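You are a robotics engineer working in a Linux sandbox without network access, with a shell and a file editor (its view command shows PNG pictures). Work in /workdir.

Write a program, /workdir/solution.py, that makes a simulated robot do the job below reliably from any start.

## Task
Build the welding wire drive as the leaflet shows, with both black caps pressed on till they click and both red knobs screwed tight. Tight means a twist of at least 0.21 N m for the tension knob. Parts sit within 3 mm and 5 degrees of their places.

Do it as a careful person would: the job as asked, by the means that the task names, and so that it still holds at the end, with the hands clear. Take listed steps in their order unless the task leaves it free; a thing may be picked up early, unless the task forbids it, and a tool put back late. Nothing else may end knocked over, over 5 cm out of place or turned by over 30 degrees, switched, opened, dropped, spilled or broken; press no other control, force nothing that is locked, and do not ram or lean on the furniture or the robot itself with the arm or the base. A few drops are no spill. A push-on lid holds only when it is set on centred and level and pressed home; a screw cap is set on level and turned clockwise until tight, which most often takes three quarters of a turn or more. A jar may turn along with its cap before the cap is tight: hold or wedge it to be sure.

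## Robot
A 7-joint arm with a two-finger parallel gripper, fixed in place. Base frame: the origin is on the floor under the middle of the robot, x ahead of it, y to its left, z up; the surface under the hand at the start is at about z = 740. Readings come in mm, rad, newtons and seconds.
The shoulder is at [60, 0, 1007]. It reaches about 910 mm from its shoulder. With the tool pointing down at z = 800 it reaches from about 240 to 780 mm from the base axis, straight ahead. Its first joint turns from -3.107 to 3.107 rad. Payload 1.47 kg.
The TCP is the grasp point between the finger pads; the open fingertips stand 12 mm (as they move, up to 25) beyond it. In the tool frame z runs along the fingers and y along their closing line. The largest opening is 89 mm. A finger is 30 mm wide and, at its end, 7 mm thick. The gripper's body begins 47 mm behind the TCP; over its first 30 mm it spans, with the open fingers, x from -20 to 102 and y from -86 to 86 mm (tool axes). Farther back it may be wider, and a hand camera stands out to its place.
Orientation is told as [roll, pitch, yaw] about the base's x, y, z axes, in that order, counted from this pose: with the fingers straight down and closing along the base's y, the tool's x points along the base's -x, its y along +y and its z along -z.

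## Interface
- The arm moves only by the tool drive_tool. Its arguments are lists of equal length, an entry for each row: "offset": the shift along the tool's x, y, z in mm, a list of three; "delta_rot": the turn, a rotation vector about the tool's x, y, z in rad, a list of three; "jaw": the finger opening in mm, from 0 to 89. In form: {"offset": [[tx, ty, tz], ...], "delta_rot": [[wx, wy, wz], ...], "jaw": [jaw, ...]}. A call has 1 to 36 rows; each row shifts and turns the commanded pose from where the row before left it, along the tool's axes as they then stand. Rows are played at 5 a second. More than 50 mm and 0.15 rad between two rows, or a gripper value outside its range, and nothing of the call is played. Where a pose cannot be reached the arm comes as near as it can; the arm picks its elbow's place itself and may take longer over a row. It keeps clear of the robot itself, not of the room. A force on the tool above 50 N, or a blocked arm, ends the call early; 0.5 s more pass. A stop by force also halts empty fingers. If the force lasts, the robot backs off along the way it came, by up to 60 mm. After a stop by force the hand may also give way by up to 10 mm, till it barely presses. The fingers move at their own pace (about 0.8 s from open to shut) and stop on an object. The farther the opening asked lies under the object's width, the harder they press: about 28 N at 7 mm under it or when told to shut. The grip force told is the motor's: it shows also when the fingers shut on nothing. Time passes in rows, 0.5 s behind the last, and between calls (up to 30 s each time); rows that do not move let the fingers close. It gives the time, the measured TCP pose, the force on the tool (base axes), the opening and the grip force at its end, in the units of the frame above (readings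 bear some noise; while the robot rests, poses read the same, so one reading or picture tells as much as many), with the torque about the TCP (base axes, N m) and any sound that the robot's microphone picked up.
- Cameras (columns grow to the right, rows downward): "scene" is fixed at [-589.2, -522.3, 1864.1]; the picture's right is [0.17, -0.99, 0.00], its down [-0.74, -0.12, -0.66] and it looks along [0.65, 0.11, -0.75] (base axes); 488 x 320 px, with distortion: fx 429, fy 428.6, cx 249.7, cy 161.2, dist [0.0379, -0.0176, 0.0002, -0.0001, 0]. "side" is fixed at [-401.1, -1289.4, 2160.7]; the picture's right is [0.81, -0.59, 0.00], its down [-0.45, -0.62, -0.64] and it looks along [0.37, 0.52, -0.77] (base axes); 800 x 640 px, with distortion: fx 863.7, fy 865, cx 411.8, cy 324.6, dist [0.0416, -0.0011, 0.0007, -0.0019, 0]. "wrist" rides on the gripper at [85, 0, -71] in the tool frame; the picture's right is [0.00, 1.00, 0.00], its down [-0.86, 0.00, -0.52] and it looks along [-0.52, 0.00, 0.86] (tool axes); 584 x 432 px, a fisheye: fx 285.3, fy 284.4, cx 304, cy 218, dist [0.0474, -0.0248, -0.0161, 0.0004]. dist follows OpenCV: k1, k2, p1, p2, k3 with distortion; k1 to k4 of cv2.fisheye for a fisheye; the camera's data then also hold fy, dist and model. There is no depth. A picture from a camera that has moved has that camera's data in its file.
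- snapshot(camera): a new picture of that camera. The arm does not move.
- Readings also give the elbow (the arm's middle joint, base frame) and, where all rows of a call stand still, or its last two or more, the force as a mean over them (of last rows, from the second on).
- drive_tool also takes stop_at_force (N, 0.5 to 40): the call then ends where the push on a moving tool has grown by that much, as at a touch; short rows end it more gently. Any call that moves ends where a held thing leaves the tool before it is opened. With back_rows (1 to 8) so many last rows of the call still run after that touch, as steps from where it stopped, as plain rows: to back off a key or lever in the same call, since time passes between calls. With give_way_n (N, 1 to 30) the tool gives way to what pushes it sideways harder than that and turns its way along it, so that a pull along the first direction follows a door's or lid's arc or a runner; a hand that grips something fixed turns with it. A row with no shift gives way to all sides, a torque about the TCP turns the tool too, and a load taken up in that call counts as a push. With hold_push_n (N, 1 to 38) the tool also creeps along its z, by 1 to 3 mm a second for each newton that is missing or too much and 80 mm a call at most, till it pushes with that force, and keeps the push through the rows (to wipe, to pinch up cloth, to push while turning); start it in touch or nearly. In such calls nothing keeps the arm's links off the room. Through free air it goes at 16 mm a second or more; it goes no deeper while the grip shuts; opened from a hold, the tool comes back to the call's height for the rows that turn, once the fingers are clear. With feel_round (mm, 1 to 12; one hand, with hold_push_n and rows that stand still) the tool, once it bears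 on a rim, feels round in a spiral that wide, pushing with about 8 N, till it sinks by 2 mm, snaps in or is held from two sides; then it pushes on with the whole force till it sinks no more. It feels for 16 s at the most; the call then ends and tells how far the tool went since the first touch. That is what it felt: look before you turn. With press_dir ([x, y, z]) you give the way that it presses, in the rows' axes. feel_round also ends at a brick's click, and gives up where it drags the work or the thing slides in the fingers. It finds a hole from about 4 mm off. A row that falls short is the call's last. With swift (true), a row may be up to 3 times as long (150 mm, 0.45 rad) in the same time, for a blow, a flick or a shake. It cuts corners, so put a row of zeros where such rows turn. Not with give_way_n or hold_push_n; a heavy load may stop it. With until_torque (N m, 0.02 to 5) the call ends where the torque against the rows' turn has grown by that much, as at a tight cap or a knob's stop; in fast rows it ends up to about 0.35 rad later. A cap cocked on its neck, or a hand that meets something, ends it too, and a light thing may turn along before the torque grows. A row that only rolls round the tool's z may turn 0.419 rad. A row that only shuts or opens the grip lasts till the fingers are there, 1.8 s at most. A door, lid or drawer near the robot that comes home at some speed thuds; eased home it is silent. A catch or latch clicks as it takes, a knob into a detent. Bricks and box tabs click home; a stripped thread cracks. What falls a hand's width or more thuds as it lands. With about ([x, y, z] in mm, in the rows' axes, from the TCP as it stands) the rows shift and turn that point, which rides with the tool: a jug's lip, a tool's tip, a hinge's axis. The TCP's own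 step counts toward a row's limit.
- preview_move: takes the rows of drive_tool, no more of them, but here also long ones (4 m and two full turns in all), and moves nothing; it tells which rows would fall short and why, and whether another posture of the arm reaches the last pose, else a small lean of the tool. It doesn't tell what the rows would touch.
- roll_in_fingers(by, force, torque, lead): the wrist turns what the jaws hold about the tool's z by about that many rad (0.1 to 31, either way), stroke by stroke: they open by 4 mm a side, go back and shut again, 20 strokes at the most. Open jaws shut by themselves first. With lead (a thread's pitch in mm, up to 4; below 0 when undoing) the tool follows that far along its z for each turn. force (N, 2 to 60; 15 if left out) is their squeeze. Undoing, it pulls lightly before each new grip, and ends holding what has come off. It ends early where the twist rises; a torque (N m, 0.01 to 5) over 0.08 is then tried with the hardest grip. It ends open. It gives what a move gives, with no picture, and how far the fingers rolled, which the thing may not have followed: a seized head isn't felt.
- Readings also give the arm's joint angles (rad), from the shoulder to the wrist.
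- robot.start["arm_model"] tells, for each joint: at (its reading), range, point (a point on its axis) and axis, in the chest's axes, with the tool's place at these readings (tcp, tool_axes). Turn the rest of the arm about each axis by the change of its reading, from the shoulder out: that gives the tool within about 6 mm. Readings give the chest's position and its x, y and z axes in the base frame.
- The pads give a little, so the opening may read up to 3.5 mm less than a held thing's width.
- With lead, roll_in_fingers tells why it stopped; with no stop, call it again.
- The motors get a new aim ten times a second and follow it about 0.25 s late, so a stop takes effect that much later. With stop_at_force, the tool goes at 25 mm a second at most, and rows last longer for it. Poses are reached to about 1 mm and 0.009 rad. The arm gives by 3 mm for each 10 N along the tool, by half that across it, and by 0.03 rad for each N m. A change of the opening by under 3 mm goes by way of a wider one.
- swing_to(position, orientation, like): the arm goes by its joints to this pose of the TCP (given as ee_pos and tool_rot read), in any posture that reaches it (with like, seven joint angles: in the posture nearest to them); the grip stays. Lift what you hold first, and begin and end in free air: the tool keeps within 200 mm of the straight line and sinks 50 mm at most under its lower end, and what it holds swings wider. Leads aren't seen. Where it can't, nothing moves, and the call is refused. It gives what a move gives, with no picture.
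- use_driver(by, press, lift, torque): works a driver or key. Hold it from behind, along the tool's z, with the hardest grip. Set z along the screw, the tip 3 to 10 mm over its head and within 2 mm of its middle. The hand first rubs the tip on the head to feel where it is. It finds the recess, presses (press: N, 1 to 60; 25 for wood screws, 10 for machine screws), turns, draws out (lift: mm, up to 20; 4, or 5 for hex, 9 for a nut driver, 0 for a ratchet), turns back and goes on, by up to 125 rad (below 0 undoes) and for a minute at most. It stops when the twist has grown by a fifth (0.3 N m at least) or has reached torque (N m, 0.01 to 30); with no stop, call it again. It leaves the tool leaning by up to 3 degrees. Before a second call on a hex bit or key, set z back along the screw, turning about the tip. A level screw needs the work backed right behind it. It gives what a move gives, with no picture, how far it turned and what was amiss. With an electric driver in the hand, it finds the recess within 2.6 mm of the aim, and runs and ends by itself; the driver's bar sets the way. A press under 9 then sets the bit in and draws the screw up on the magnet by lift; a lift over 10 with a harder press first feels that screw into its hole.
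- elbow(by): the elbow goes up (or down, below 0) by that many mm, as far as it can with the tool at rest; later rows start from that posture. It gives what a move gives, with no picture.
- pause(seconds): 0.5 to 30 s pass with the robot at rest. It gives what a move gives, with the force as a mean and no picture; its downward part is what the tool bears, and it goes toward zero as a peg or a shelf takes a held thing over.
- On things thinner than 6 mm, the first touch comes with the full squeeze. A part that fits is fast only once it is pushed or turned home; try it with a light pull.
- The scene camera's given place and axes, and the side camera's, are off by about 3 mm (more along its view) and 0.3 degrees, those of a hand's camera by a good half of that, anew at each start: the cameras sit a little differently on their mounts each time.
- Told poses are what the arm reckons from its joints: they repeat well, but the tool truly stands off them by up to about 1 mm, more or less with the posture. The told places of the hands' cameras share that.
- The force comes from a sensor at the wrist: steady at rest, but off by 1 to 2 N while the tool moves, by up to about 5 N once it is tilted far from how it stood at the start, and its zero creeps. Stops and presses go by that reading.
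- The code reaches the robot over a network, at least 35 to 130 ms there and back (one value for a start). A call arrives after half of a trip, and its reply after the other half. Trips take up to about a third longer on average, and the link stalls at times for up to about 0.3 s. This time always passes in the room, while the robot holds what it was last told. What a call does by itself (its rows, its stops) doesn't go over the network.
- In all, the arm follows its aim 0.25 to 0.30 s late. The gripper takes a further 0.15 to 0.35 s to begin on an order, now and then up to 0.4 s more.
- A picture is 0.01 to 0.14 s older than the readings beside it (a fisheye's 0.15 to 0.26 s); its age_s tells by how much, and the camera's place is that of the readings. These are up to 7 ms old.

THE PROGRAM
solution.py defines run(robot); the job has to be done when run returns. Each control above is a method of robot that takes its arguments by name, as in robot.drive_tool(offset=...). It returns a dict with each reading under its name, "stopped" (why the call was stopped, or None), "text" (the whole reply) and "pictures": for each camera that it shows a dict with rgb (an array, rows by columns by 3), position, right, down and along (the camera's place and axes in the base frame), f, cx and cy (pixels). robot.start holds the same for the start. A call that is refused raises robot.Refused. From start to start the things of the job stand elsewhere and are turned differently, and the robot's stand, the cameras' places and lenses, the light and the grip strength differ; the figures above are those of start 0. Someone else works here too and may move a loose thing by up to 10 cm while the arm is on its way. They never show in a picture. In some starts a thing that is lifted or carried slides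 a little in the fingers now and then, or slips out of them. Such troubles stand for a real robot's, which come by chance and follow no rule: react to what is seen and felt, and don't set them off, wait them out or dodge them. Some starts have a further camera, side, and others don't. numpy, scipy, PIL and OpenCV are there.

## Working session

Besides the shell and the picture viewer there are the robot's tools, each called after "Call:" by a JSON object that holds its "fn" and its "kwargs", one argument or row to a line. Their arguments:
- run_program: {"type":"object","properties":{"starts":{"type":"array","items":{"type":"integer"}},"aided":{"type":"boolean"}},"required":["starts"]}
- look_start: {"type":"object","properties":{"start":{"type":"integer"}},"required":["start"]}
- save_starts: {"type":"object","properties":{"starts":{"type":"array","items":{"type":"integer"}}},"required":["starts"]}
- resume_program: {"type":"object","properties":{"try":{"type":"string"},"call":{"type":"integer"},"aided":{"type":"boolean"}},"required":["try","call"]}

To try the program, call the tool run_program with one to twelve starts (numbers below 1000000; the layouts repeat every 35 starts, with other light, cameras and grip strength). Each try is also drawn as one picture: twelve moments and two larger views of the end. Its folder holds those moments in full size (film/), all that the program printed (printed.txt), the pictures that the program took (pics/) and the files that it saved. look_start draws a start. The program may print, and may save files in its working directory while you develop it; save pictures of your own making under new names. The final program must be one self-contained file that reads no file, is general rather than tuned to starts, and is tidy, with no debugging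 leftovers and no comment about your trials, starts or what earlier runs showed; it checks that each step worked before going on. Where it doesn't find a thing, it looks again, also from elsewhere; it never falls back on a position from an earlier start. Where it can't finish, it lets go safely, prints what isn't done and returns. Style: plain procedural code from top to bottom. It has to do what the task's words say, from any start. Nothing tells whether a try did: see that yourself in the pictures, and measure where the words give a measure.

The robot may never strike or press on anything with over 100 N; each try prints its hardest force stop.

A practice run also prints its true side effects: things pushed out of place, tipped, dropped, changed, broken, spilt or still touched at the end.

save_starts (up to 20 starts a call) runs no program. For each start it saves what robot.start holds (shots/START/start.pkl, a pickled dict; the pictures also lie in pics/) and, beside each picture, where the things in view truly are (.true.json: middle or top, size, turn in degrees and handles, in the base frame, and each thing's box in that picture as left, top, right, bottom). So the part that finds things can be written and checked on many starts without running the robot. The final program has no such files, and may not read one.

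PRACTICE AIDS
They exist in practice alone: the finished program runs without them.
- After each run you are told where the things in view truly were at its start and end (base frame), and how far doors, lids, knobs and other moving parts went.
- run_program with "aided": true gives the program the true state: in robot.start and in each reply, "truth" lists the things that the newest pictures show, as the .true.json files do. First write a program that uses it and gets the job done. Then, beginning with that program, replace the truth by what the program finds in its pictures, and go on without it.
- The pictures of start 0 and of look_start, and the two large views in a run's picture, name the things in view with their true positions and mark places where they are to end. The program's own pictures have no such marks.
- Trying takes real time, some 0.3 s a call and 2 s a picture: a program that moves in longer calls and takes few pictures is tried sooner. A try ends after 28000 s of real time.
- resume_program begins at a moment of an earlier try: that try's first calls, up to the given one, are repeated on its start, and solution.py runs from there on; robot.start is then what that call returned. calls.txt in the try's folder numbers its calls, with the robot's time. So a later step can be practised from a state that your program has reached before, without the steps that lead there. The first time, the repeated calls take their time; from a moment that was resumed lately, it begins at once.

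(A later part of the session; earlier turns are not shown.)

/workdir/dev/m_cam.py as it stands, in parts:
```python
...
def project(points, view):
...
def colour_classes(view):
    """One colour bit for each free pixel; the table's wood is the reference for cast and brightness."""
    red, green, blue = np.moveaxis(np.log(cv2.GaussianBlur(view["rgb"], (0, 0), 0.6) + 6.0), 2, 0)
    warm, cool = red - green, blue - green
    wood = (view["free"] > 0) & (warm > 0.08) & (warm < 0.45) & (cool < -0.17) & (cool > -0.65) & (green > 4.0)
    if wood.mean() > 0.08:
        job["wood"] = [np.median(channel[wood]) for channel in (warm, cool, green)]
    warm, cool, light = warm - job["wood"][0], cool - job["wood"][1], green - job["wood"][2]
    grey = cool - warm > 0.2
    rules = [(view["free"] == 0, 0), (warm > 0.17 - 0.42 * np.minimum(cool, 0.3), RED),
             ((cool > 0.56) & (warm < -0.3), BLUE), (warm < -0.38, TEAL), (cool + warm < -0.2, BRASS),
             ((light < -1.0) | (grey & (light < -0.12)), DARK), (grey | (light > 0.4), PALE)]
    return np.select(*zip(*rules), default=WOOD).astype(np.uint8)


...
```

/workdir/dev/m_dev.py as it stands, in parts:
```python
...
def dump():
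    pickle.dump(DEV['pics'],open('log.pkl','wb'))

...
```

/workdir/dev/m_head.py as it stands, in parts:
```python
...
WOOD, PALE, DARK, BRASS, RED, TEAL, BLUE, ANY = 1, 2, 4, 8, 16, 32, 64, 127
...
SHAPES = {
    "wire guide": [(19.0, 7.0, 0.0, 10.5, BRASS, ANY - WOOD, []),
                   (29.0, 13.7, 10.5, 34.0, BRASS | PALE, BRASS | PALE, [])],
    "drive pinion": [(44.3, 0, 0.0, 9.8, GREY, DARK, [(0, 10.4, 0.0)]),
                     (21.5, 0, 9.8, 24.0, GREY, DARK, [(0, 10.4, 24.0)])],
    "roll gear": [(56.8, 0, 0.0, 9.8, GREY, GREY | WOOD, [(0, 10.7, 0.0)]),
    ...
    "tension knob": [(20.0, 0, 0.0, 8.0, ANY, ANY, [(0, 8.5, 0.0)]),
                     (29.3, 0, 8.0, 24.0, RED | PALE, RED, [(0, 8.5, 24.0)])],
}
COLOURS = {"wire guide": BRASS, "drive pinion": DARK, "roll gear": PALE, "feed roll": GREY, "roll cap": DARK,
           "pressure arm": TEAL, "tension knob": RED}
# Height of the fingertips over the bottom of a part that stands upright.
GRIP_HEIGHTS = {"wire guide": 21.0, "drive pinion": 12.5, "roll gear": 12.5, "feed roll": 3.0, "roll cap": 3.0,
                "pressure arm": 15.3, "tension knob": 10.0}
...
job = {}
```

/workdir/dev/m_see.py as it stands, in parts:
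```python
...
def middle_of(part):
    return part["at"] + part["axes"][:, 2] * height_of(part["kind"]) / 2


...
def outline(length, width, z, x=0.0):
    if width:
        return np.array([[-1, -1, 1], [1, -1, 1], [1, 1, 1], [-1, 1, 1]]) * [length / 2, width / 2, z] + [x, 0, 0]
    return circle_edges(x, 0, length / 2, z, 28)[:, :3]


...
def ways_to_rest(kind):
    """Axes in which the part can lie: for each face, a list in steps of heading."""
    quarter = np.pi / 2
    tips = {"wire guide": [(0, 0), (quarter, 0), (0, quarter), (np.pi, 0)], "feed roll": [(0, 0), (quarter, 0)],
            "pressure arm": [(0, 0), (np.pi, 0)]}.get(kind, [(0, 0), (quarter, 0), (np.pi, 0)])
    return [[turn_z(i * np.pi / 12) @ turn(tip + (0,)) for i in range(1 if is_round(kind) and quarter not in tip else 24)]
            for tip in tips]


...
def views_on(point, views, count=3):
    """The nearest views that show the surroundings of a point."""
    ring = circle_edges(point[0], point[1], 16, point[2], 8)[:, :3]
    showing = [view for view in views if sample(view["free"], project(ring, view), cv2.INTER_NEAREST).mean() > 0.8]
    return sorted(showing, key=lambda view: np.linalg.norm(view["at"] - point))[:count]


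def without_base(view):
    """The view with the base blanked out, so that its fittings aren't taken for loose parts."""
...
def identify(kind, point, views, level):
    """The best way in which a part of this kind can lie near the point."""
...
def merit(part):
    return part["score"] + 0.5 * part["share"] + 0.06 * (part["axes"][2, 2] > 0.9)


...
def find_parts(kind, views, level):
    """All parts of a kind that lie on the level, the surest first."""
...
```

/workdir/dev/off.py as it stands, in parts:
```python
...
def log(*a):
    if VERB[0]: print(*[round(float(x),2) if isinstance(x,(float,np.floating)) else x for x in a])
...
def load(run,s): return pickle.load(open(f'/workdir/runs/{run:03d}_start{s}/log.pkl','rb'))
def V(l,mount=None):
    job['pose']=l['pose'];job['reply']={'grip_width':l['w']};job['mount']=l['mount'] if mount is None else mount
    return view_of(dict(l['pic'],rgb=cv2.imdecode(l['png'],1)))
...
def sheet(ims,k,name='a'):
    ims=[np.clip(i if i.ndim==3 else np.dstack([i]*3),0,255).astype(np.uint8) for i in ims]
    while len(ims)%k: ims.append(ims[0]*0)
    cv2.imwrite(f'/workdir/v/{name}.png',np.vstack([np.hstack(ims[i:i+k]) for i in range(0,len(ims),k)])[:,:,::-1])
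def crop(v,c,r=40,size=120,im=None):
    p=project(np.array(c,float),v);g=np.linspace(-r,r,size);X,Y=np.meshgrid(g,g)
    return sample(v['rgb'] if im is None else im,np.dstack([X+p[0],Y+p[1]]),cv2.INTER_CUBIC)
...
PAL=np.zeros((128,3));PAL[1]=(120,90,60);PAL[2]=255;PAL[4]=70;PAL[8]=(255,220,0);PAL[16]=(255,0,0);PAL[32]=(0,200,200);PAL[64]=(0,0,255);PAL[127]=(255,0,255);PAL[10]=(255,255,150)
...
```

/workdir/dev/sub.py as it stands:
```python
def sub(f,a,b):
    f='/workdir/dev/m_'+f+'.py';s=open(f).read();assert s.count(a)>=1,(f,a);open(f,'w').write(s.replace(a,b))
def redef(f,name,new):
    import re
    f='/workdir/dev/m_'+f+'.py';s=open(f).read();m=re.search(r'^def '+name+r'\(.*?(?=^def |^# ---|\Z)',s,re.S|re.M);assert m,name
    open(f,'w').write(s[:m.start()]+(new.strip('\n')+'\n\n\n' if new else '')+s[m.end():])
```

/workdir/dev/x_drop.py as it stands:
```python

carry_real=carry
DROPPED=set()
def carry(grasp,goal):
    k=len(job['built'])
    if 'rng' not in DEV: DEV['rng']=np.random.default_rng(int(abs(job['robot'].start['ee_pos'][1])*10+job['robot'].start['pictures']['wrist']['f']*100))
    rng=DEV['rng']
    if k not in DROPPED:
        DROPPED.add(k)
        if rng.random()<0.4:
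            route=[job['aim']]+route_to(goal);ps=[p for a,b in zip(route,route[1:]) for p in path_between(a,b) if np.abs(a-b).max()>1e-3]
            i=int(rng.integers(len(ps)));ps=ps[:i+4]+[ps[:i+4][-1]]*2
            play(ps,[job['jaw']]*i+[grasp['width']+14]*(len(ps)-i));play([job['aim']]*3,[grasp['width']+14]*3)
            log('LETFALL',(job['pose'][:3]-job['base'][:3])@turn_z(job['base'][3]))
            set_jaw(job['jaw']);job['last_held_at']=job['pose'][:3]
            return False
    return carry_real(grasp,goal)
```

```bash
cd /workdir; cat > dev/ev.py <<'E'
import re,sys
run,s=sys.argv[1:3];a,b=(int(x) for x in (sys.argv[3:5] or (0,9999)));pat=sys.argv[5] if len(sys.argv)>5 else 'LETFALL|STRAY|BLOCKED|EMPTY|DROPPED|JAMMED| hover |grasp|set down|missing|found| held|placed'
kind=''
for l in open(f'/workdir/runs/{int(run):03d}_start{s}/log.txt'):
    n=re.match(r'\[(\d+)\]|   \. (\d+)',l);n=int(n[1] or n[2]) if n else -1
    if '=====' in l: kind=l.split("'")[1]
    if a<=n<=b and re.search(pat,l) and ('found' not in l or kind in l) and 'missing []' not in l:
        l=re.sub(r'[Tq] \[[^]]*\]','',l);l=re.sub(r'(\d\d+)\.\d*',r'\1',l);l=re.sub(r' +',' ',l).replace('[ ','[').replace(' ]',']').replace(kind+' ','');print(l.strip()[:170])
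E
python3 dev/rep.py 13 | sed 's/:heard: thud//g; s/[0-9]*:[a-z]*:err[^]]*\]//g' | sed -E 's/ [0-9]+:[a-z]+( |$)/ /g' | tr -s ' ' | cut -c1-900
```

```text
start1 felt 1 snap 0 tight 0 true worst [392.8 0. ] | 51:guide:held[-1.5 -0. 1. ],2.2 57:err[-3. -1. -5.] 64:pinion:down 89:gear:LETFALL 130:gear:down 140:gear:BLOCKED 163:gear:hover None 181:gear:hover None 205:gear:hover None 228:gear:hover None 246:gear:hover None 268:gear:hover None 291:gear:hover None 310:gear:hover None 331:gear:missing ['roll gear'] 339:gear:STRAY 345:gear:down 351:gear:hover None 377:gear:hover None 400:gear:hover None
start10 felt 0 snap 0 tight 0 true worst [394.4 0. ] | 54:guide:LETFALL 83:guide:down 98:guide:down 110:guide:down 125:guide:down 140:guide:down 159:guide:down 171:guide:down 182:guide:down 195:guide:down 212:guide:down 227:guide:down 243:guide:down 260:guide:down
start2 felt 4 snap 2 tight 1 true worst [154.1 0. ] | 32:guide:EMPTY 58:guide:LETFALL 75:guide:missing ['wire guide'] 83:guide:STRAY 89:guide:down 114:guide:EMPTY 143:guide:down 237:cap:held[-2.2 -0. 0.4],-0.74 252:cap:held[-2.8 -0. -0. ],0.02 280:arm:LETFALL 298:arm:missing ['pressure arm'] 306:arm:STRAY 311:arm:EMPTY 330:arm:missing ['pressure arm'] 338:arm:STRAY 343:arm:BLOCKED 365:arm:missing ['pressure arm'] 377:arm:STRAY 382:arm:BLOCKED 403:arm:missing ['pressure arm'] 412:arm:STRAY 418:arm:BLOCKED 440:arm:missing ['pressure arm'] 451:arm:STRAY 457:arm:BLOCKED 488:arm:missing ['pressure arm'] 500:arm:STRAY 506:arm:BLOCKED 532:arm:missing ['pressure arm'] 544:arm:STRAY 551:arm:EMPTY 573:arm:missing ['pressure arm'] 584:arm:STRAY 592:arm:down 600:arm:hover None 656:knob:LETFALL 695:knob:down 703:knob:BLOCKED 729:knob:hover None 759:knob:hover None 781:knob:hover None 806:knob:hover N
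start3 felt 20 snap 1 tight 0 true worst [284.6 0. ] | 51:guide:down 53:guide:LETFALL 85:guide:down 98:guide:DROPPED 100:err[ 2. -3. -1.] 121:guide:down 200:roll:DROPPED 223:roll:EMPTY 271:cap:down 273:cap:LETFALL 300:cap:held[-2.6 0. 1.2],-1.25 303:cap:JAMMED 304:cap:down 306:err[-2. -5. -4.] 333:cap:held[-2.9 -0. 0.8],-3.89 352:cap:held[-2.2 -0. 1.3],-2.83 355:cap:JAMMED 356:cap:down 358:err[-2. -7. -4.] 389:cap:held[-1.6 0. 0. ],0.2 392:cap:JAMMED 393:cap:down 395:err[-2. -3. -6.] 424:cap:held[-1.9 0. 1.2],-2.7 428:cap:JAMMED 429:cap:down 431:err[-2. -6. -4.] 462:cap:held[-2.1 0. -0. ],0.74 465:cap:JAMMED 466:cap:down 468:err[-3. -4. -6.] 500:cap:held[-2. 0. 1.2],-1.94 503:cap:JAMMED 504:cap:down 506:err[-2. -5. -4.] 537:cap:held[-1.8 0. 1.1],-2.83 540:cap:JAMMED 541:cap:down 543:err[-1. -6. -4.] 570:cap:held[-2. -0. 1.2],-1.94 573:cap:JAMMED 574:cap:down 576:err[-1. -5. -4.] 612:cap:
start5 felt 5 snap 2 tight 1 true worst [153.8 0. ] | 30:guide:missing ['wire guide'] 38:guide:held[-1.4 0.1 0.7],2.07 66:guide:missing ['wire guide'] 109:pinion:LETFALL 169:gear:LETFALL 210:roll:down 212:roll:LETFALL 244:roll:down 262:err[-3. -2. -5.] 271:roll:LETFALL 316:cap:LETFALL 338:cap:missing ['roll cap'] 346:cap:STRAY 352:cap:down 397:arm:LETFALL 439:arm:EMPTY 469:arm:EMPTY 500:arm:EMPTY 540:arm:EMPTY 605:knob:down 607:knob:LETFALL 632:knob:hover None 656:knob:hover None 678:knob:hover None 705:knob:down 716:knob:hover None 736:knob:missing ['tension knob'] 745:knob:STRAY 751:knob:down 761:knob:BLOCKED 790:knob:hover None 829:knob:: the grip shut on nothing 830:knob:: it turns too hard, or the strokes slip, at about 0.13 N m 832:knob:: it turns too hard, or the strokes slip, at about 0.12 N m 833:knob:: it turns too hard, or the strokes slip, at about 0.12 N m 834:knob:: it turn
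start6 felt 8 snap 2 tight 2 true worst [ 1.1 180. ] | 60:pinion:LETFALL 102:gear:LETFALL 136:gear:hover None 160:gear:hover None 184:gear:hover None 206:gear:BLOCKED 241:gear:down 242:gear:DROPPED 265:gear:missing ['roll gear', 'feed roll'] 273:gear:STRAY 280:gear:down 305:roll:LETFALL 344:roll:held[ 2.6 -0. 0. ],-1.85 354:cap:hover None 383:cap:DROPPED 385:err[ 0. -5. -1.] 412:cap:held[-1.6 -0. 0.2],-1.49 425:cap:down 457:arm:held[ 3.5 -0. 1.5],-2.51 467:err[-3. -2. -6.]
start7 felt 1 snap 0 tight 0 true worst [341.4 0. ] | 47:guide:held[-0.9 0. -0.4],4.29 61:pinion:LETFALL 103:gear:LETFALL 125:gear:missing ['roll gear'] 133:gear:STRAY 139:gear:down 148:gear:hover None 191:gear:BLOCKED 218:gear:hover None 244:gear:missing ['roll gear'] 253:gear:STRAY 259:gear:BLOCKED 290:err[-3. 0. -0.] 294:gear:hover None 307:err[3. 1. 1.] 310:err[ 4. -1. 2.] 322:err[-4. 1. -1.] 326:gear:hover None 341:err[ 4. -1. 2.] 344:err[-4. -2. -1.] 350:err[-3. 2. -1.] 353:err[-6. 1. -2.] 357:gear:hover None 371:err[ 3. -0. 2.] 374:err[ 5. -1. 2.] 383:err[-3. 1. -0.] 386:err[-4. 1. -0.] 390:gear:hover None 395:err[ 0. -3. 1.] 398:err[ 4. -2. 2.] 404:err[5. 0. 2.] 407:err[ 6. -0. 3.] 416:err[-4. 1. -1.] 419:err[-6. -0. -1.] 422:err[ 2. -3. 1.] 423:gear:hover None 431:err[ 2. -3. 1.] 437:err[4. 1. 1.] 440:err[ 5. -2. 2.] 443:err[-5. -1. -1.] 446:err[-3. 1. -1.] 449:err[-4. 3. -1.] 4
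start8 felt 0 snap 0 tight 0 true worst [370.9 0. ] | 39:guide:LETFALL 59:guide:missing ['wire guide'] 67:guide:STRAY 71:guide:BLOCKED 117:guide:down 119:guide:LETFALL 147:guide:missing ['wire guide'] 155:guide:STRAY 163:guide:down 171:guide:hover None 188:guide:missing ['wire guide'] 196:guide:STRAY 202:guide:down 208:guide:hover None 224:guide:missing ['wire guide'] 232:guide:STRAY None 259:guide:missing ['wire guide'] 269:guide:STRAY None 291:guide:missing ['wire guide'] 301:guide:STRAY 309:guide:down 317:guide:hover None 341:guide:missing ['wire guide'] 350:guide:STRAY 356:guide:down 368:guide:hover None 391:guide:hover None 410:guide:missing ['wire guide'] 419:guide:STRAY 425:guide:down 431:guide:hover None 450:guide:missing ['wire guide'] 459:guide:STRAY None 487:guide:missing ['wire guide'] 498:guide:STRAY None 520:guide:missing ['wire guide'] 532:guide:STRAY None
```

```bash
cd /workdir && python3 dev/ev.py 13 5 0 75 'found|missing|base'; echo; python3 dev/ev.py 13 10 54 140 'LETFALL| hover |set down|found|heard|set_jaw<pick'; echo; python3 dev/ev.py 13 3 273 304 'found| hover |over seat'; echo;  python3 dev/ev.py 13 8 39 210 'LETFALL|STRAY| hover |found'
```

```text
[22] base 0.9 [445 230 773 5.71] 0.72
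[30] found [85 581 754] up [0. 0. 1.] sc 0.61 sh 0.64 TRUE [-1. -0.7 2.2] tilt 0
[30] missing ['wire guide']
[38] base [0.17 -0.35 -0.17 0.] 0.91
[44] base [0.12 -0.37 0.03 -0.] 0.97
[66] base 0.92 [445 229 774 5.71] 0.84
[66] missing ['wire guide']

[54] LETFALL [-71 -27 113]
[77] found [619 -7.9 747] up [-0. 1. 0.] sc 0.89 sh 0.75 TRUE [0.6 -0.1 -0.3] tilt 90
[79] hover [618 -9.1 747] up [-0. 1. -0.] sc 0.94 sh 0.61 TRUE [1.6 1.1 -0.4] tilt 90
. 82 160 set_jaw<pick_up<build_step [622, -8.2, 768] F [0.3, 0.5, 0.3] w 30 27
[83] set down [653 89 771 0.13 -0.55 -0.07] 280
[89] hover [651 76 747] up [0. 1. 0.] sc 0.81 sh 0.53 TRUE [0.3 -1.2 -0.4] tilt 90
[91] hover [650 75 747] up [-0. 1. 0.] sc 0.90 sh 0.82 TRUE [1.2 -0. -0.4] tilt 90
[94] hover [650 73 747] up [0. 1. -0.] sc 0.94 sh 0.71 TRUE [1.4 1.3 -0.4] tilt 90
. 97 190 set_jaw<pick_up<build_step [651, 73, 770] F [-0.1, 0.0, 0.2] w 30 27
[98] set down [653 66 773 0.07 0.57 -0.14] 296
[104] hover [649 80 747] up [0. 1. -0.] sc 0.92 sh 0.72 TRUE [1.1 1.8 -0.4] tilt 90
[106] hover [650 80 747] up [0. 1. -0.] sc 0.93 sh 0.66 TRUE [0.9 1.7 -0.3] tilt 90
. 109 210 set_jaw<pick_up<build_step [651, 80, 770] F [-0.1, 0.4, 0.2] w 30 27
[110] set down [653 66 773 0.07 0.57 -0.14] 288
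[119] hover [650 77 747] up [-0. 1. -0.] sc 0.80 sh 0.50 TRUE [-0.8 4.4 -0.4] tilt 90
[121] hover [652 77 747] up [-0. 1. -0.] sc 0.84 sh 0.57 TRUE [-2. 4.8 -0.6] tilt 90
. 124 237 set_jaw<pick_up<build_step [650, 88, 772] F [-0.4, 0.2, 0.3] w 33 28
[125] set down [641 60 769 1.19 1. -0.4] 1.41
[133] hover [648 81 754] up [-1. -0. -0.] sc 0.92 sh 0.77 TRUE [0.2 1.1 0.2] tilt 90
[135] hover [648 82 755] up [-1. -0. 0.] sc 0.90 sh 0.78 TRUE [0.5 0.2 -0.] tilt 90
. 139 267 set_jaw<pick_up<build_step [650, 80, 771] F [-0.3, 0.2, 0.0] w 14 28
[140] set down [649 75 770 -0.44 0.42 -0.4] 303

[292] found [705 8.8 747] up [0. -0. 1.] sc 0.77 sh 0.87 TRUE [-0.1 0.2 0.7] tilt 180
[292] found [737 -82 747] up [0. -0. 1.] sc 0.76 sh 0.89 TRUE [0.9 -0.7 0.7] tilt 0
[294] hover [705 9. 747] up [0. 0. 1.] sc 0.85 sh 0.59 TRUE [-0.1 0. 0.5] tilt 180
[302] over seat [0.55 0.71 9.51]

[39] LETFALL [0.04 -5.74 111]
[59] found [291 492 756] up [-0. -0. 1.] sc 0.63 sh 0.85 TRUE [0.1 -0.5 1.] tilt 0
[67] STRAY [428 374 783] up [0. -1. -0.1] sc 0.82 sh 0.78 TRUE [-0.8 -0.1 -0.1] tilt 90
[69] hover [428 373 783] up [0. -1. -0.1] sc 0.77 sh 0.71 TRUE [-0.9 0.3 -0.1] tilt 90
[93] found [291 492 756] up [0. 0. 1.] sc 0.82 sh 0.85 TRUE [0.2 -0.8 0.7] tilt 0
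[93] found [901 -75 756] up [-0. -0. 1.] sc 0.61 sh 0.63 TRUE [-473 449 26] tilt 90
[95] hover [292 492 756] up [0. 0. 1.] sc 0.93 sh 0.83 TRUE [-0.3 -0.2 0.6] tilt 0
[110] hover [908 -85 756] up [0. 0. 1.] sc 0.71 sh 0.45 TRUE [-448 408 27] tilt 0
[113] hover [909 -85 756] up [0. 0. 1.] sc 0.72 sh 0.43 TRUE [-449 408 27] tilt 0
[119] LETFALL [58 -243 42]
[155] STRAY [623 195 754] up [-0.9 -0.3 0.4] sc 0.67 sh 0.41 TRUE [-163 127 29] tilt 0
[158] hover [623 195 754] up [-0.9 -0.3 0.4] sc 0.77 sh 0.36 TRUE [-163 127 29] tilt 0
[171] hover None
[196] STRAY [619 76 754] up [1. 0.2 0.1] sc 0.66 sh 0.41 TRUE [-159 246 30] tilt 0
[198] hover [619 76 754] up [1. 0.2 0.1] sc 0.66 sh 0.32 TRUE [-159 246 30] tilt 0
[208] hover None
```

```bash
cd /workdir && cat > dev/t3.py <<'E'
exec(open('/workdir/dev/off.py').read());exec(open('/workdir/dev/m_task.py').read())
ims=[]
for s,a,b,cs in((5,0,22,[(84,581,757),(121,510,757)]),(8,40,60,[(292,492,757)]),(8,72,114,[(909,-85,752)])):
    L=load(13,s);h=[l for l in L if l['tag']=='look_again'];vs=[V(l,h[0]['mount']) for l in L if a<=l['n']<=b];job.update(base=h[0]['base'],built=[],table=h[0]['table']);print(job['wood'])
    for c in cs:
        c=np.array(c,float);vv=views_on(c,vs);p=identify('wire guide',c,vv,job['table']);print(s,p and (middle_of(p),p['score'],p['share']))
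        for v in (vv*3)[:3]: ims+=[crop(v,c,32,150),crop(v,c,32,150,PAL[v['colours']])]
sheet(ims,6)
E
python3 dev/t3.py
```

```text
[np.float32(0.15603781), np.float32(-0.25377178), np.float32(5.0845447)]
5 (array([ 84.44, 582.14, 754.75]), np.float64(0.6268948655256724), np.float64(0.5714285714285714))
5 (array([121.98, 510.9 , 754.95]), np.float64(0.5601965601965602), np.float64(0.592391304347826))
[np.float32(0.15290737), np.float32(-0.2770152), np.float32(5.139597)]
8 (array([291.86, 492.52, 755.98]), np.float64(0.6327089995431704), np.float64(0.8461538461538461))
[np.float32(0.15310645), np.float32(-0.27810574), np.float32(5.0037537)]
8 (array([907.79, -83.62, 756.48]), np.float64(0.6965178611649173), np.float64(0.4720670391061452))
```

View /workdir/v/a.png

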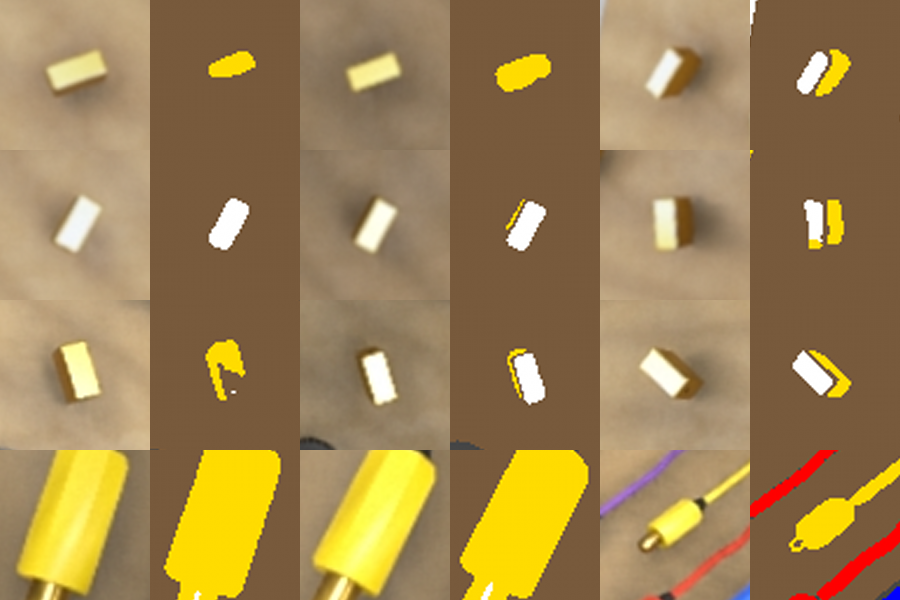

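```bash
cd /workdir && cat > dev/t3.py <<'E'
exec(open('/workdir/dev/off.py').read());exec(open('/workdir/dev/m_task.py').read())
D=[]
for d in sorted(glob.glob('runs/01[123]_*')):
    L=pickle.load(open(d+'/log.pkl','rb'));h=[l for l in L if l['tag'] in('pick_up','look_again')];S=[l for l in L if l['tag']=='sweep' and l['n']<h[0]['n']]
    T={tuple(np.round(t['centre'])):t for l in S for t in l['truth']}
    D.append((d[5:],S,h[0]['mount'],h[0]['base'],h[0]['table'],list(T.values())))
pickle.dump(D,open('/tmp/surveys.pkl','wb'))
print({t['name']:t['size'] for d in D for t in d[5] if t['name'] not in SHAPES});print([t for t in D[0][5] if 'plug' in t['name']][0])
X={k:[] for k in('top','side','wood','allwood')}
for name,S,mount,base,table,T in D:
    vs=[V(l,mount) for l in S];job.update(base=base,table=table)
    for t in T:
        if t['name']!='wire guide' or t['tilt']: continue
        c=np.array(t['centre']);vv=views_on(c,vs);p=identify('wire guide',c,vv,table)
        for v in vv:
            r,g,b=np.moveaxis(np.log(cv2.GaussianBlur(v['rgb'],(0,0),.6)+6),2,0);w=(v['colours']==WOOD).astype(np.float32);F=np.dstack([r-g,b-g,g])
            F=F-cv2.blur(F*w[...,None],(71,71))/(cv2.blur(w,(71,71))[...,None]+1e-6)
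            def M(zs):
                m=np.zeros(w.shape,np.uint8);q=project(np.vstack([outline(29,13.7,z) for z in zs])@p['axes'].T+p['at'],v);cv2.fillConvexPoly(m,cv2.convexHull(np.round(16*q).astype(np.int32)),1,shift=4);return m
            top,al=M([34]),M([10.5,34]);e=lambda m,k=3:cv2.erode(m,np.ones((k,k)))>0;dl=lambda m,k:cv2.dilate(m,np.ones((k,k)))>0
            X['top'].append(F[e(top)]);X['side'].append(F[e(al)&~dl(top,2)]);X['wood'].append(F[dl(al,31)&~dl(al,13)&e(w.astype(np.uint8),5)]);X['allwood'].append(F[e(w.astype(np.uint8),7)][::20])
ims=[]
for a,b,ra,rb in((0,2,(-.4,.4),(-1.5,1)),(1,2,(-1.2,.6),(-1.5,1)),(1,0,(-1.2,.6),(-.4,.4))):
    im=np.zeros((300,300,3))
    for i,k in enumerate(('top','side','allwood')):
        x=np.vstack(X[k]+(X['wood'] if i==2 else []));H=np.histogram2d(x[:,b],x[:,a],100,(rb,ra))[0][::-1];im[...,i]=cv2.resize(np.log1p(H)/np.log1p(H.max())*255,(300,300),interpolation=0)
    im[int(300*rb[1]/(rb[1]-rb[0]))]=90;im[:,int(-300*ra[0]/(ra[1]-ra[0]))]=90;im[:,0]=255;ims.append(im)
sheet(ims,3);pickle.dump(X,open('/tmp/X.pkl','wb'))
print(np.percentile(np.vstack(X['allwood']),[.1,1,50,99,99.9],axis=0).T)
E
python3 dev/t3.py
```

```text
{'wire drive base': [275.0, 202.0, 86.0], 'leaflet': [420.0, 193.0, 265.0], 'purple plug': [18.0, 18.0, 62.0], 'red plug': [18.0, 18.0, 64.0], 'green plug': [18.0, 18.0, 64.0], 'black plug': [18.0, 18.0, 66.0]}
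{'name': 'purple plug', 'centre': [745.0, -10.0, 749.0], 'size': [18.0, 18.0, 62.0], 'yaw': 45.0, 'tilt': 90, 'foot_top_z': [740.0, 758.0]}
[[-0.03 -0.02  0.    0.02  0.03]
 [-0.05 -0.03 -0.    0.03  0.05]
 [-0.36 -0.16  0.02  0.12  0.15]]
```

View /workdir/v/a.png

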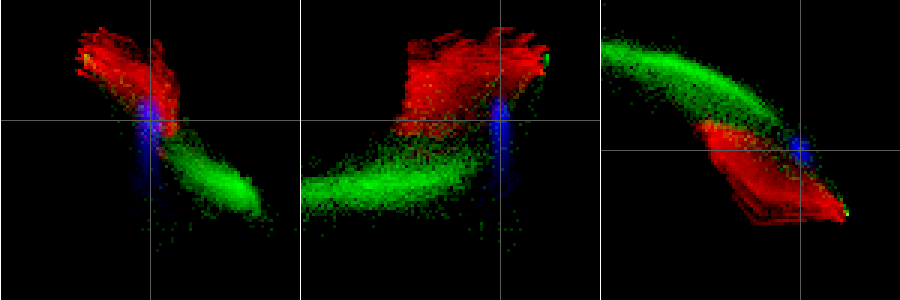

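```bash
cd /workdir && python3 - <<'E'
exec(open('dev/sub.py').read())
sub('cam','''(warm < -0.38, TEAL), (cool + warm < -0.2, BRASS),
''','''(warm < -0.38, TEAL),
             ((cool < -0.15) | (cool + warm < -0.2) | ((warm + 0.7 * cool < -0.075) & (light > 0.1)), BRASS),
''')
sub('cam','(grey | (light > 0.4), PALE)','(grey | (light - 1.5 * warm > 0.4), PALE)')
sub('head','''[(0, 8.5, 24.0)])],
}''','''[(0, 8.5, 24.0)])],
    "plug": [(18.0, 0, 0.0, 36.0, ANY - WOOD, ANY - WOOD, [])],
}''')
sub('head','"tension knob": RED}','"tension knob": RED, "plug": BRASS | RED | DARK}')
sub('see','''"pressure arm": [(0, 0), (np.pi, 0)]}''','''"pressure arm": [(0, 0), (np.pi, 0)], "plug": [(quarter, 0)]}''')
E
cat > dev/t2.py <<'E'
exec(open('/workdir/dev/off.py').read());exec(open('/workdir/dev/m_task.py').read())
for name,S,mount,base,table,T in pickle.load(open('/tmp/surveys.pkl','rb'))[int(sys.argv[1])::2]:
    job.update(base=base,built=[],table=table);vs=[without_base(V(l,mount)) for l in S];good=[];bad=[];t0=time.process_time()
    for k in GRIP_HEIGHTS:
        for p in find_parts(k,vs,job['table']):
            if merit(p)<.8: continue
            c=middle_of(p);d=min(np.linalg.norm(c-t['centre']) for t in T if t['name']==k);d2=min(np.linalg.norm(c-t['centre']) for t in T if t['name'] in SHAPES)
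            r=identify('plug',c,views_on(c,vs),table);r=round(merit(p)-merit(r),2) if r else 1
            if d<6: good.append((round(merit(p),2),k[-5:],r))
            elif d2>18: bad.append((round(merit(p),2),k[-5:],r,round(p['share'],2)))
    print(name[9:],len(good),*min(good),'guide',min(g[0] for g in good if g[1]=='guide'),'margin',*min((g[2],g[1]) for g in good),'| bad',*max([b for b in bad if b[2]>0]+[(0,)]),'| plug',*max([b for b in bad if b[2]<=0]+[(0,)]),round(time.process_time()-t0))
E
(python3 dev/t2.py 0 > /tmp/a.txt &  python3 dev/t2.py 1 > /tmp/b.txt; wait); cat /tmp/a.txt /tmp/b.txt
```

```text
11 13 1.25 guide 0.31 guide 1.25 margin 0.31 guide | bad 1.03  gear 0.44 0.31 | plug 0.97  knob -0.08 0.5 20
24 13 1.24 guide 0.48 guide 1.24 margin 0.39 guide | bad 1.03  gear 0.39 0.34 | plug 0.95  roll -0.0 0.53 20
0 13 1.27 l cap 0.56 guide 1.35 margin 0.48 guide | bad 0.92  gear 0.17 0.46 | plug 0.98 l cap -0.05 0.68 17
18 13 1.14 guide 0.22 guide 1.14 margin 0.22 guide | bad 1.01  gear 0.36 0.33 | plug 0.94 l cap -0.01 0.68 20
23 13 1.23 l cap 0.53 guide 1.33 margin 0.32  roll | bad 1.04  gear 0.37 0.37 | plug 0.88  knob -0.17 0.43 17
29 13 1.13 l cap 0.43 guide 1.25 margin 0.34 guide | bad 0.98 l cap 0.01 0.7 | plug 0.97  knob -0.13 0.63 15
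31 13 1.13  knob 0.44 guide 1.35 margin 0.35  roll | bad 0.98  gear 0.26 0.25 | plug 0.98 l cap 0.0 0.64 18
1 13 1.12 l cap 0.43 guide 1.2 margin 0.32 guide | bad 0.99  gear 0.32 0.3 | plug 0.89  gear -0.15 0.29 20
2 13 1.16 l cap 0.5 guide 1.28 margin 0.39 guide | bad 1.13  gear 0.49 0.38 | plug 0.97  knob -0.08 0.6 16
5 13 1.04 l cap 0.38 guide 1.11 margin 0.2  roll | bad 0.94  roll 0.04 0.53 | plug 0.83  gear -0.09 0.25 19
7 13 1.25 l cap 0.56 guide 1.3 margin 0.42  roll | bad 1.03  gear 0.44 0.23 | plug 0.94  knob -0.17 0.55 18
16 13 1.12 l cap 0.39 guide 1.35 margin 0.39 l cap | bad 0.89  gear 0.15 0.35 | plug 0.91 l cap -0.12 0.6 17
33 13 1.03  roll 0.09 guide 1.21 margin 0.09  roll | bad 0.95 l cap 0.02 0.63 | plug 0.91  knob -0.09 0.49 18
13 13 1.17 guide 0.21 guide 1.17 margin 0.21 guide | bad 0.99  gear 0.39 0.22 | plug 0.89  knob -0.14 0.47 22
22 13 1.21 l cap 0.46 guide 1.34 margin 0.34 guide | bad 1.18  gear 0.53 0.55 | plug 0.94 l cap -0.1 0.63 18
26 13 1.05 l cap 0.33 guide 1.38 margin 0.2  roll | bad 0 | plug 0.94 l cap -0.04 0.63 16
3 13 1.21 l cap 0.39 guide 1.33 margin 0.39 l cap | bad 0 | plug 0.96 l cap -0.08 0.64 19
51 13 1.06 l cap 0.37 guide 1.3 margin 0.37 l cap | bad 0.92  gear 0.16 0.46 | plug 0.96 l cap -0.03 0.66 15
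10 13 1.23 l cap 0.49 guide 1.27 margin 0.45 guide | bad 1.01  gear 0.45 0.18 | plug 0.91 l cap -0.03 0.57 18
3 13 1.18 l cap 0.5 guide 1.33 margin 0.49  roll | bad 0.84  gear 0.09 0.48 | plug 0.93 l cap -0.13 0.62 18
6 13 1.17 l cap 0.36 guide 1.29 margin 0.31  roll | bad 1.11  gear 0.59 0.3 | plug 0.91  knob -0.17 0.46 16
8 13 1.18 l cap 0.42 guide 1.28 margin 0.35  roll | bad 0.94  gear 0.14 0.34 | plug 0.88 l cap -0.15 0.51 17
```

```bash
cd /workdir && for s in 2 3 5 6; do python3 dev/ev.py 13 $s 0 2000 'left the tool' | sed 's/F \[[^]]*\]//; s/: the held.*//' | cut -c1-100; done; echo; python3 dev/ev.py 13 5 420 470 ' hover |set_jaw<pick|grasp|\. [0-9. ]*pick_up'; echo; python3 dev/ev.py 13 5 810 831 ' hover |set_jaw<pick|over seat|held|screw'; python3 dev/ev.py 13 2 306 383 'STRAY|grasp|\. [0-9. ]*pick_up'; grep -E "^   \. (28[0-9]|29[0-3]) " runs/013_start7/log.txt | sed -E 's/F \[.*q \[/q [/' | cut -c1-130 | tail -4
cat > dev/t3.py <<'E'
exec(open('/workdir/dev/off.py').read())
ims=[]
for s,n,k in((3,294,'roll cap'),(3,247,'roll cap'),(5,434,'pressure arm'),(2,308,'pressure arm'),(2,379,'pressure arm'),(8,69,'wire guide'),(1,163,'roll gear'),(5,632,'tension knob'),(5,818,'tension knob'),(7,148,'roll gear')):
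    L=load(13,s);l=min((l for l in L if l['tag']=='look_again'),key=lambda l:abs(l['n']-n));v=V(l);t=min((t for t in l['truth'] if t['name']==k),key=lambda t:np.linalg.norm(t['centre']-l['pose'][:3]));print(s,l['n'],t['tilt'],t['centre'][2],end='; ')
    ims.append(255*(np.clip(crop(v,t['centre'],110 if 'arm' in k or 'guide' in k else 70,180),0,255)/255)**.6)
sheet(ims,5)
E
python3 dev/t3.py
```

```text
. 32 66 pick_up<build_step [492, -243, 815]  w 17 0.1 stopped in row 2
. 114 251 pick_up<build_step [543, -179, 827]  w 18 0.1 stopped in row 2
. 98 199 fly<travel<carry [571, 406, 889]  w 18 0.0 stopped in row 8
. 200 396 fly<travel<carry [481, 468, 888]  w 27 0.1 stopped in row 8
. 242 471 fly<travel<carry [481, 98, 889]  w 44 0.0 heard: thud stopped in row 8
. 383 752 fly<travel<carry [517, -345, 890]  w 14 0.1 stopped in row 10

[420] grasp [588 44 778 0.81 0. 0.] 0.37 33 True
[422] hover [587 43 750] up [0. 0. 1.] sc 0.85 sh 0.91 TRUE [0.3 0.2 1.8] tilt 0
. 424 777 pick_up<build_step [587, 44, 778] F [0.1, -0.3, -0.2] w 33 0.1
. 425 778 set_jaw<pick_up<build_step [587, 44, 778] F [-0.1, -0.4, -0.4] w 20 27
. 426 780 pick_up<build_step [588, 43, 820] F [-0.3, -0.3, -1.9] w 20 27
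[433] grasp [579 127 777 -1.05 0. 0.] 1.4 33 True
[435] hover [577 126 750] up [-0. 0. 1.] sc 0.92 sh 0.94 TRUE [0.6 -0.1 1.8] tilt 0
. 437 797 pick_up<build_step [578, 126, 778] F [-0.4, -0.2, -0.5] w 33 0.1
. 438 798 set_jaw<pick_up<build_step [578, 126, 778] F [-0.4, 0.0, -0.3] w 20 27
. 439 800 pick_up<build_step [577, 126, 795] F [1.3, -0.3, -2.3] w 20 27 stopped in row 2: touch
[463] grasp [582 121 778 -1.02 0. 0.] 1.03 33 True
[465] hover [581 121 750] up [-0. 0. 1.] sc 0.92 sh 0.95 TRUE [0.5 -0.1 1.7] tilt 0
. 467 842 pick_up<build_step [581, 120, 778] F [-0.5, -0.7, -0.6] w 33 0.0
. 468 843 set_jaw<pick_up<build_step [581, 120, 778] F [-0.2, -0.6, 0.0] w 20 27
. 469 845 pick_up<build_step [581, 121, 794] F [-0.2, 0.2, -2.1] w 20 27 stopped in row 2: touch

[819] hover [691 263 750] up [0. 0. 1.] sc 0.89 sh 0.44 TRUE [-1.2 -3.3 3.7] tilt 51
. 822 1545 set_jaw<pick_up<build_step [691, 262, 773] F [-0.8, 0.0, 0.1] w 33 28
[825] held [0. 0. 0.] -0.0 [518 202 851] up [0.1 0.1 1.] sc 0.93 sh 0.36 TRUE [-0.5 -4. 3.4] tilt 52 steady 0.90 0.22 [-0.3 -0.2 -0.4]
[827] over seat [-0.18 -0.93 6.32]
. 829 1592 screw_knob<fit_on<build_step [520, 205, 846] F [-0.6, -0.5, -0.7] w 7.6 27 fingers rolled: 2.618 strokes: 2 stopped: the grip shut on nothing
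. 830 1619 screw_knob<fit_on<build_step [519, 202, 846] F [-0.7, 0.0, -0.5] w 14 0.1 fingers rolled: 3.805 strokes: 4 stopped: it turns too hard, or the strokes slip, at 
. 831 1687 screw_knob<fit_on<build_step [519, 202, 846] F [-0.8, -0.5, -0.8] w 14 0.1 fingers rolled: 9.39 strokes: 10
[306] STRAY [423 -471 815] up [0.3 -0. 0.9] sc 0.77 sh 0.52 TRUE [0.2 -0.9 0.1] tilt 12
[306] grasp [427 -467 839 -2.3 -0.26 0.23] 147 53 False
. 310 631 pick_up<build_step [427, -467, 841] F [0.7, -0.1, 2.4] w 52 0.1
[338] STRAY [422 -472 811] up [0.3 -0. 0.9] sc 0.77 sh 0.49 TRUE [1.7 0.5 4.6] tilt 13
[338] grasp [422 -472 821 -2.29 0. 0.] 150 47 False
. 343 703 pick_up<build_step [421, -474, 839] F [0.0, 0.2, 0.9] w 48 0.9 stopped in row 1: touch
[377] STRAY [422 -472 812] up [0.3 -0.1 1.] sc 0.80 sh 0.52 TRUE [1.2 -0. 3.8] tilt 13
[377] grasp [422 -471 822 -2.31 0. 0.] 151 47 False
. 382 776 pick_up<build_step [422, -473, 839] F [0.1, 0.2, 0.8] w 48 0.3 stopped in row 1: touch
   . 289 543.3 fly<travel<sweep [327.9, -455.7, 1044.6] q [-0.5, -0.2, -0.5, 2.2, -0.2, 0.6, 0.1]
   . 290 544.4 fly<travel<sweep [328.0, -455.4, 1044.5] q [-0.5, -0.2, -0.5, 2.2, -0.2, 0.6, 0.1]
   . 292 566.8 fly<travel<hover_over [678.8, 89.1, 809.9] q [0.2, 1.0, 0.2, 1.0, -0.5, 1.5, -0.7]
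   . 293 567.9 fly<travel<hover_over [678.9, 89.0, 810.4] q [0.2, 1.0, 0.2, 1.0, -0.5, 1.5, -0.7]
3 294 180 748.0; 3 248 0 748.0; 5 435 0 752.0; 2 308 12 816.0; 2 380 13 816.0; 8 69 90 783.0; 1 163 138 757.0; 5 632 180 752.0; 5 819 51 754.0; 7 148 90 768.0; 
```

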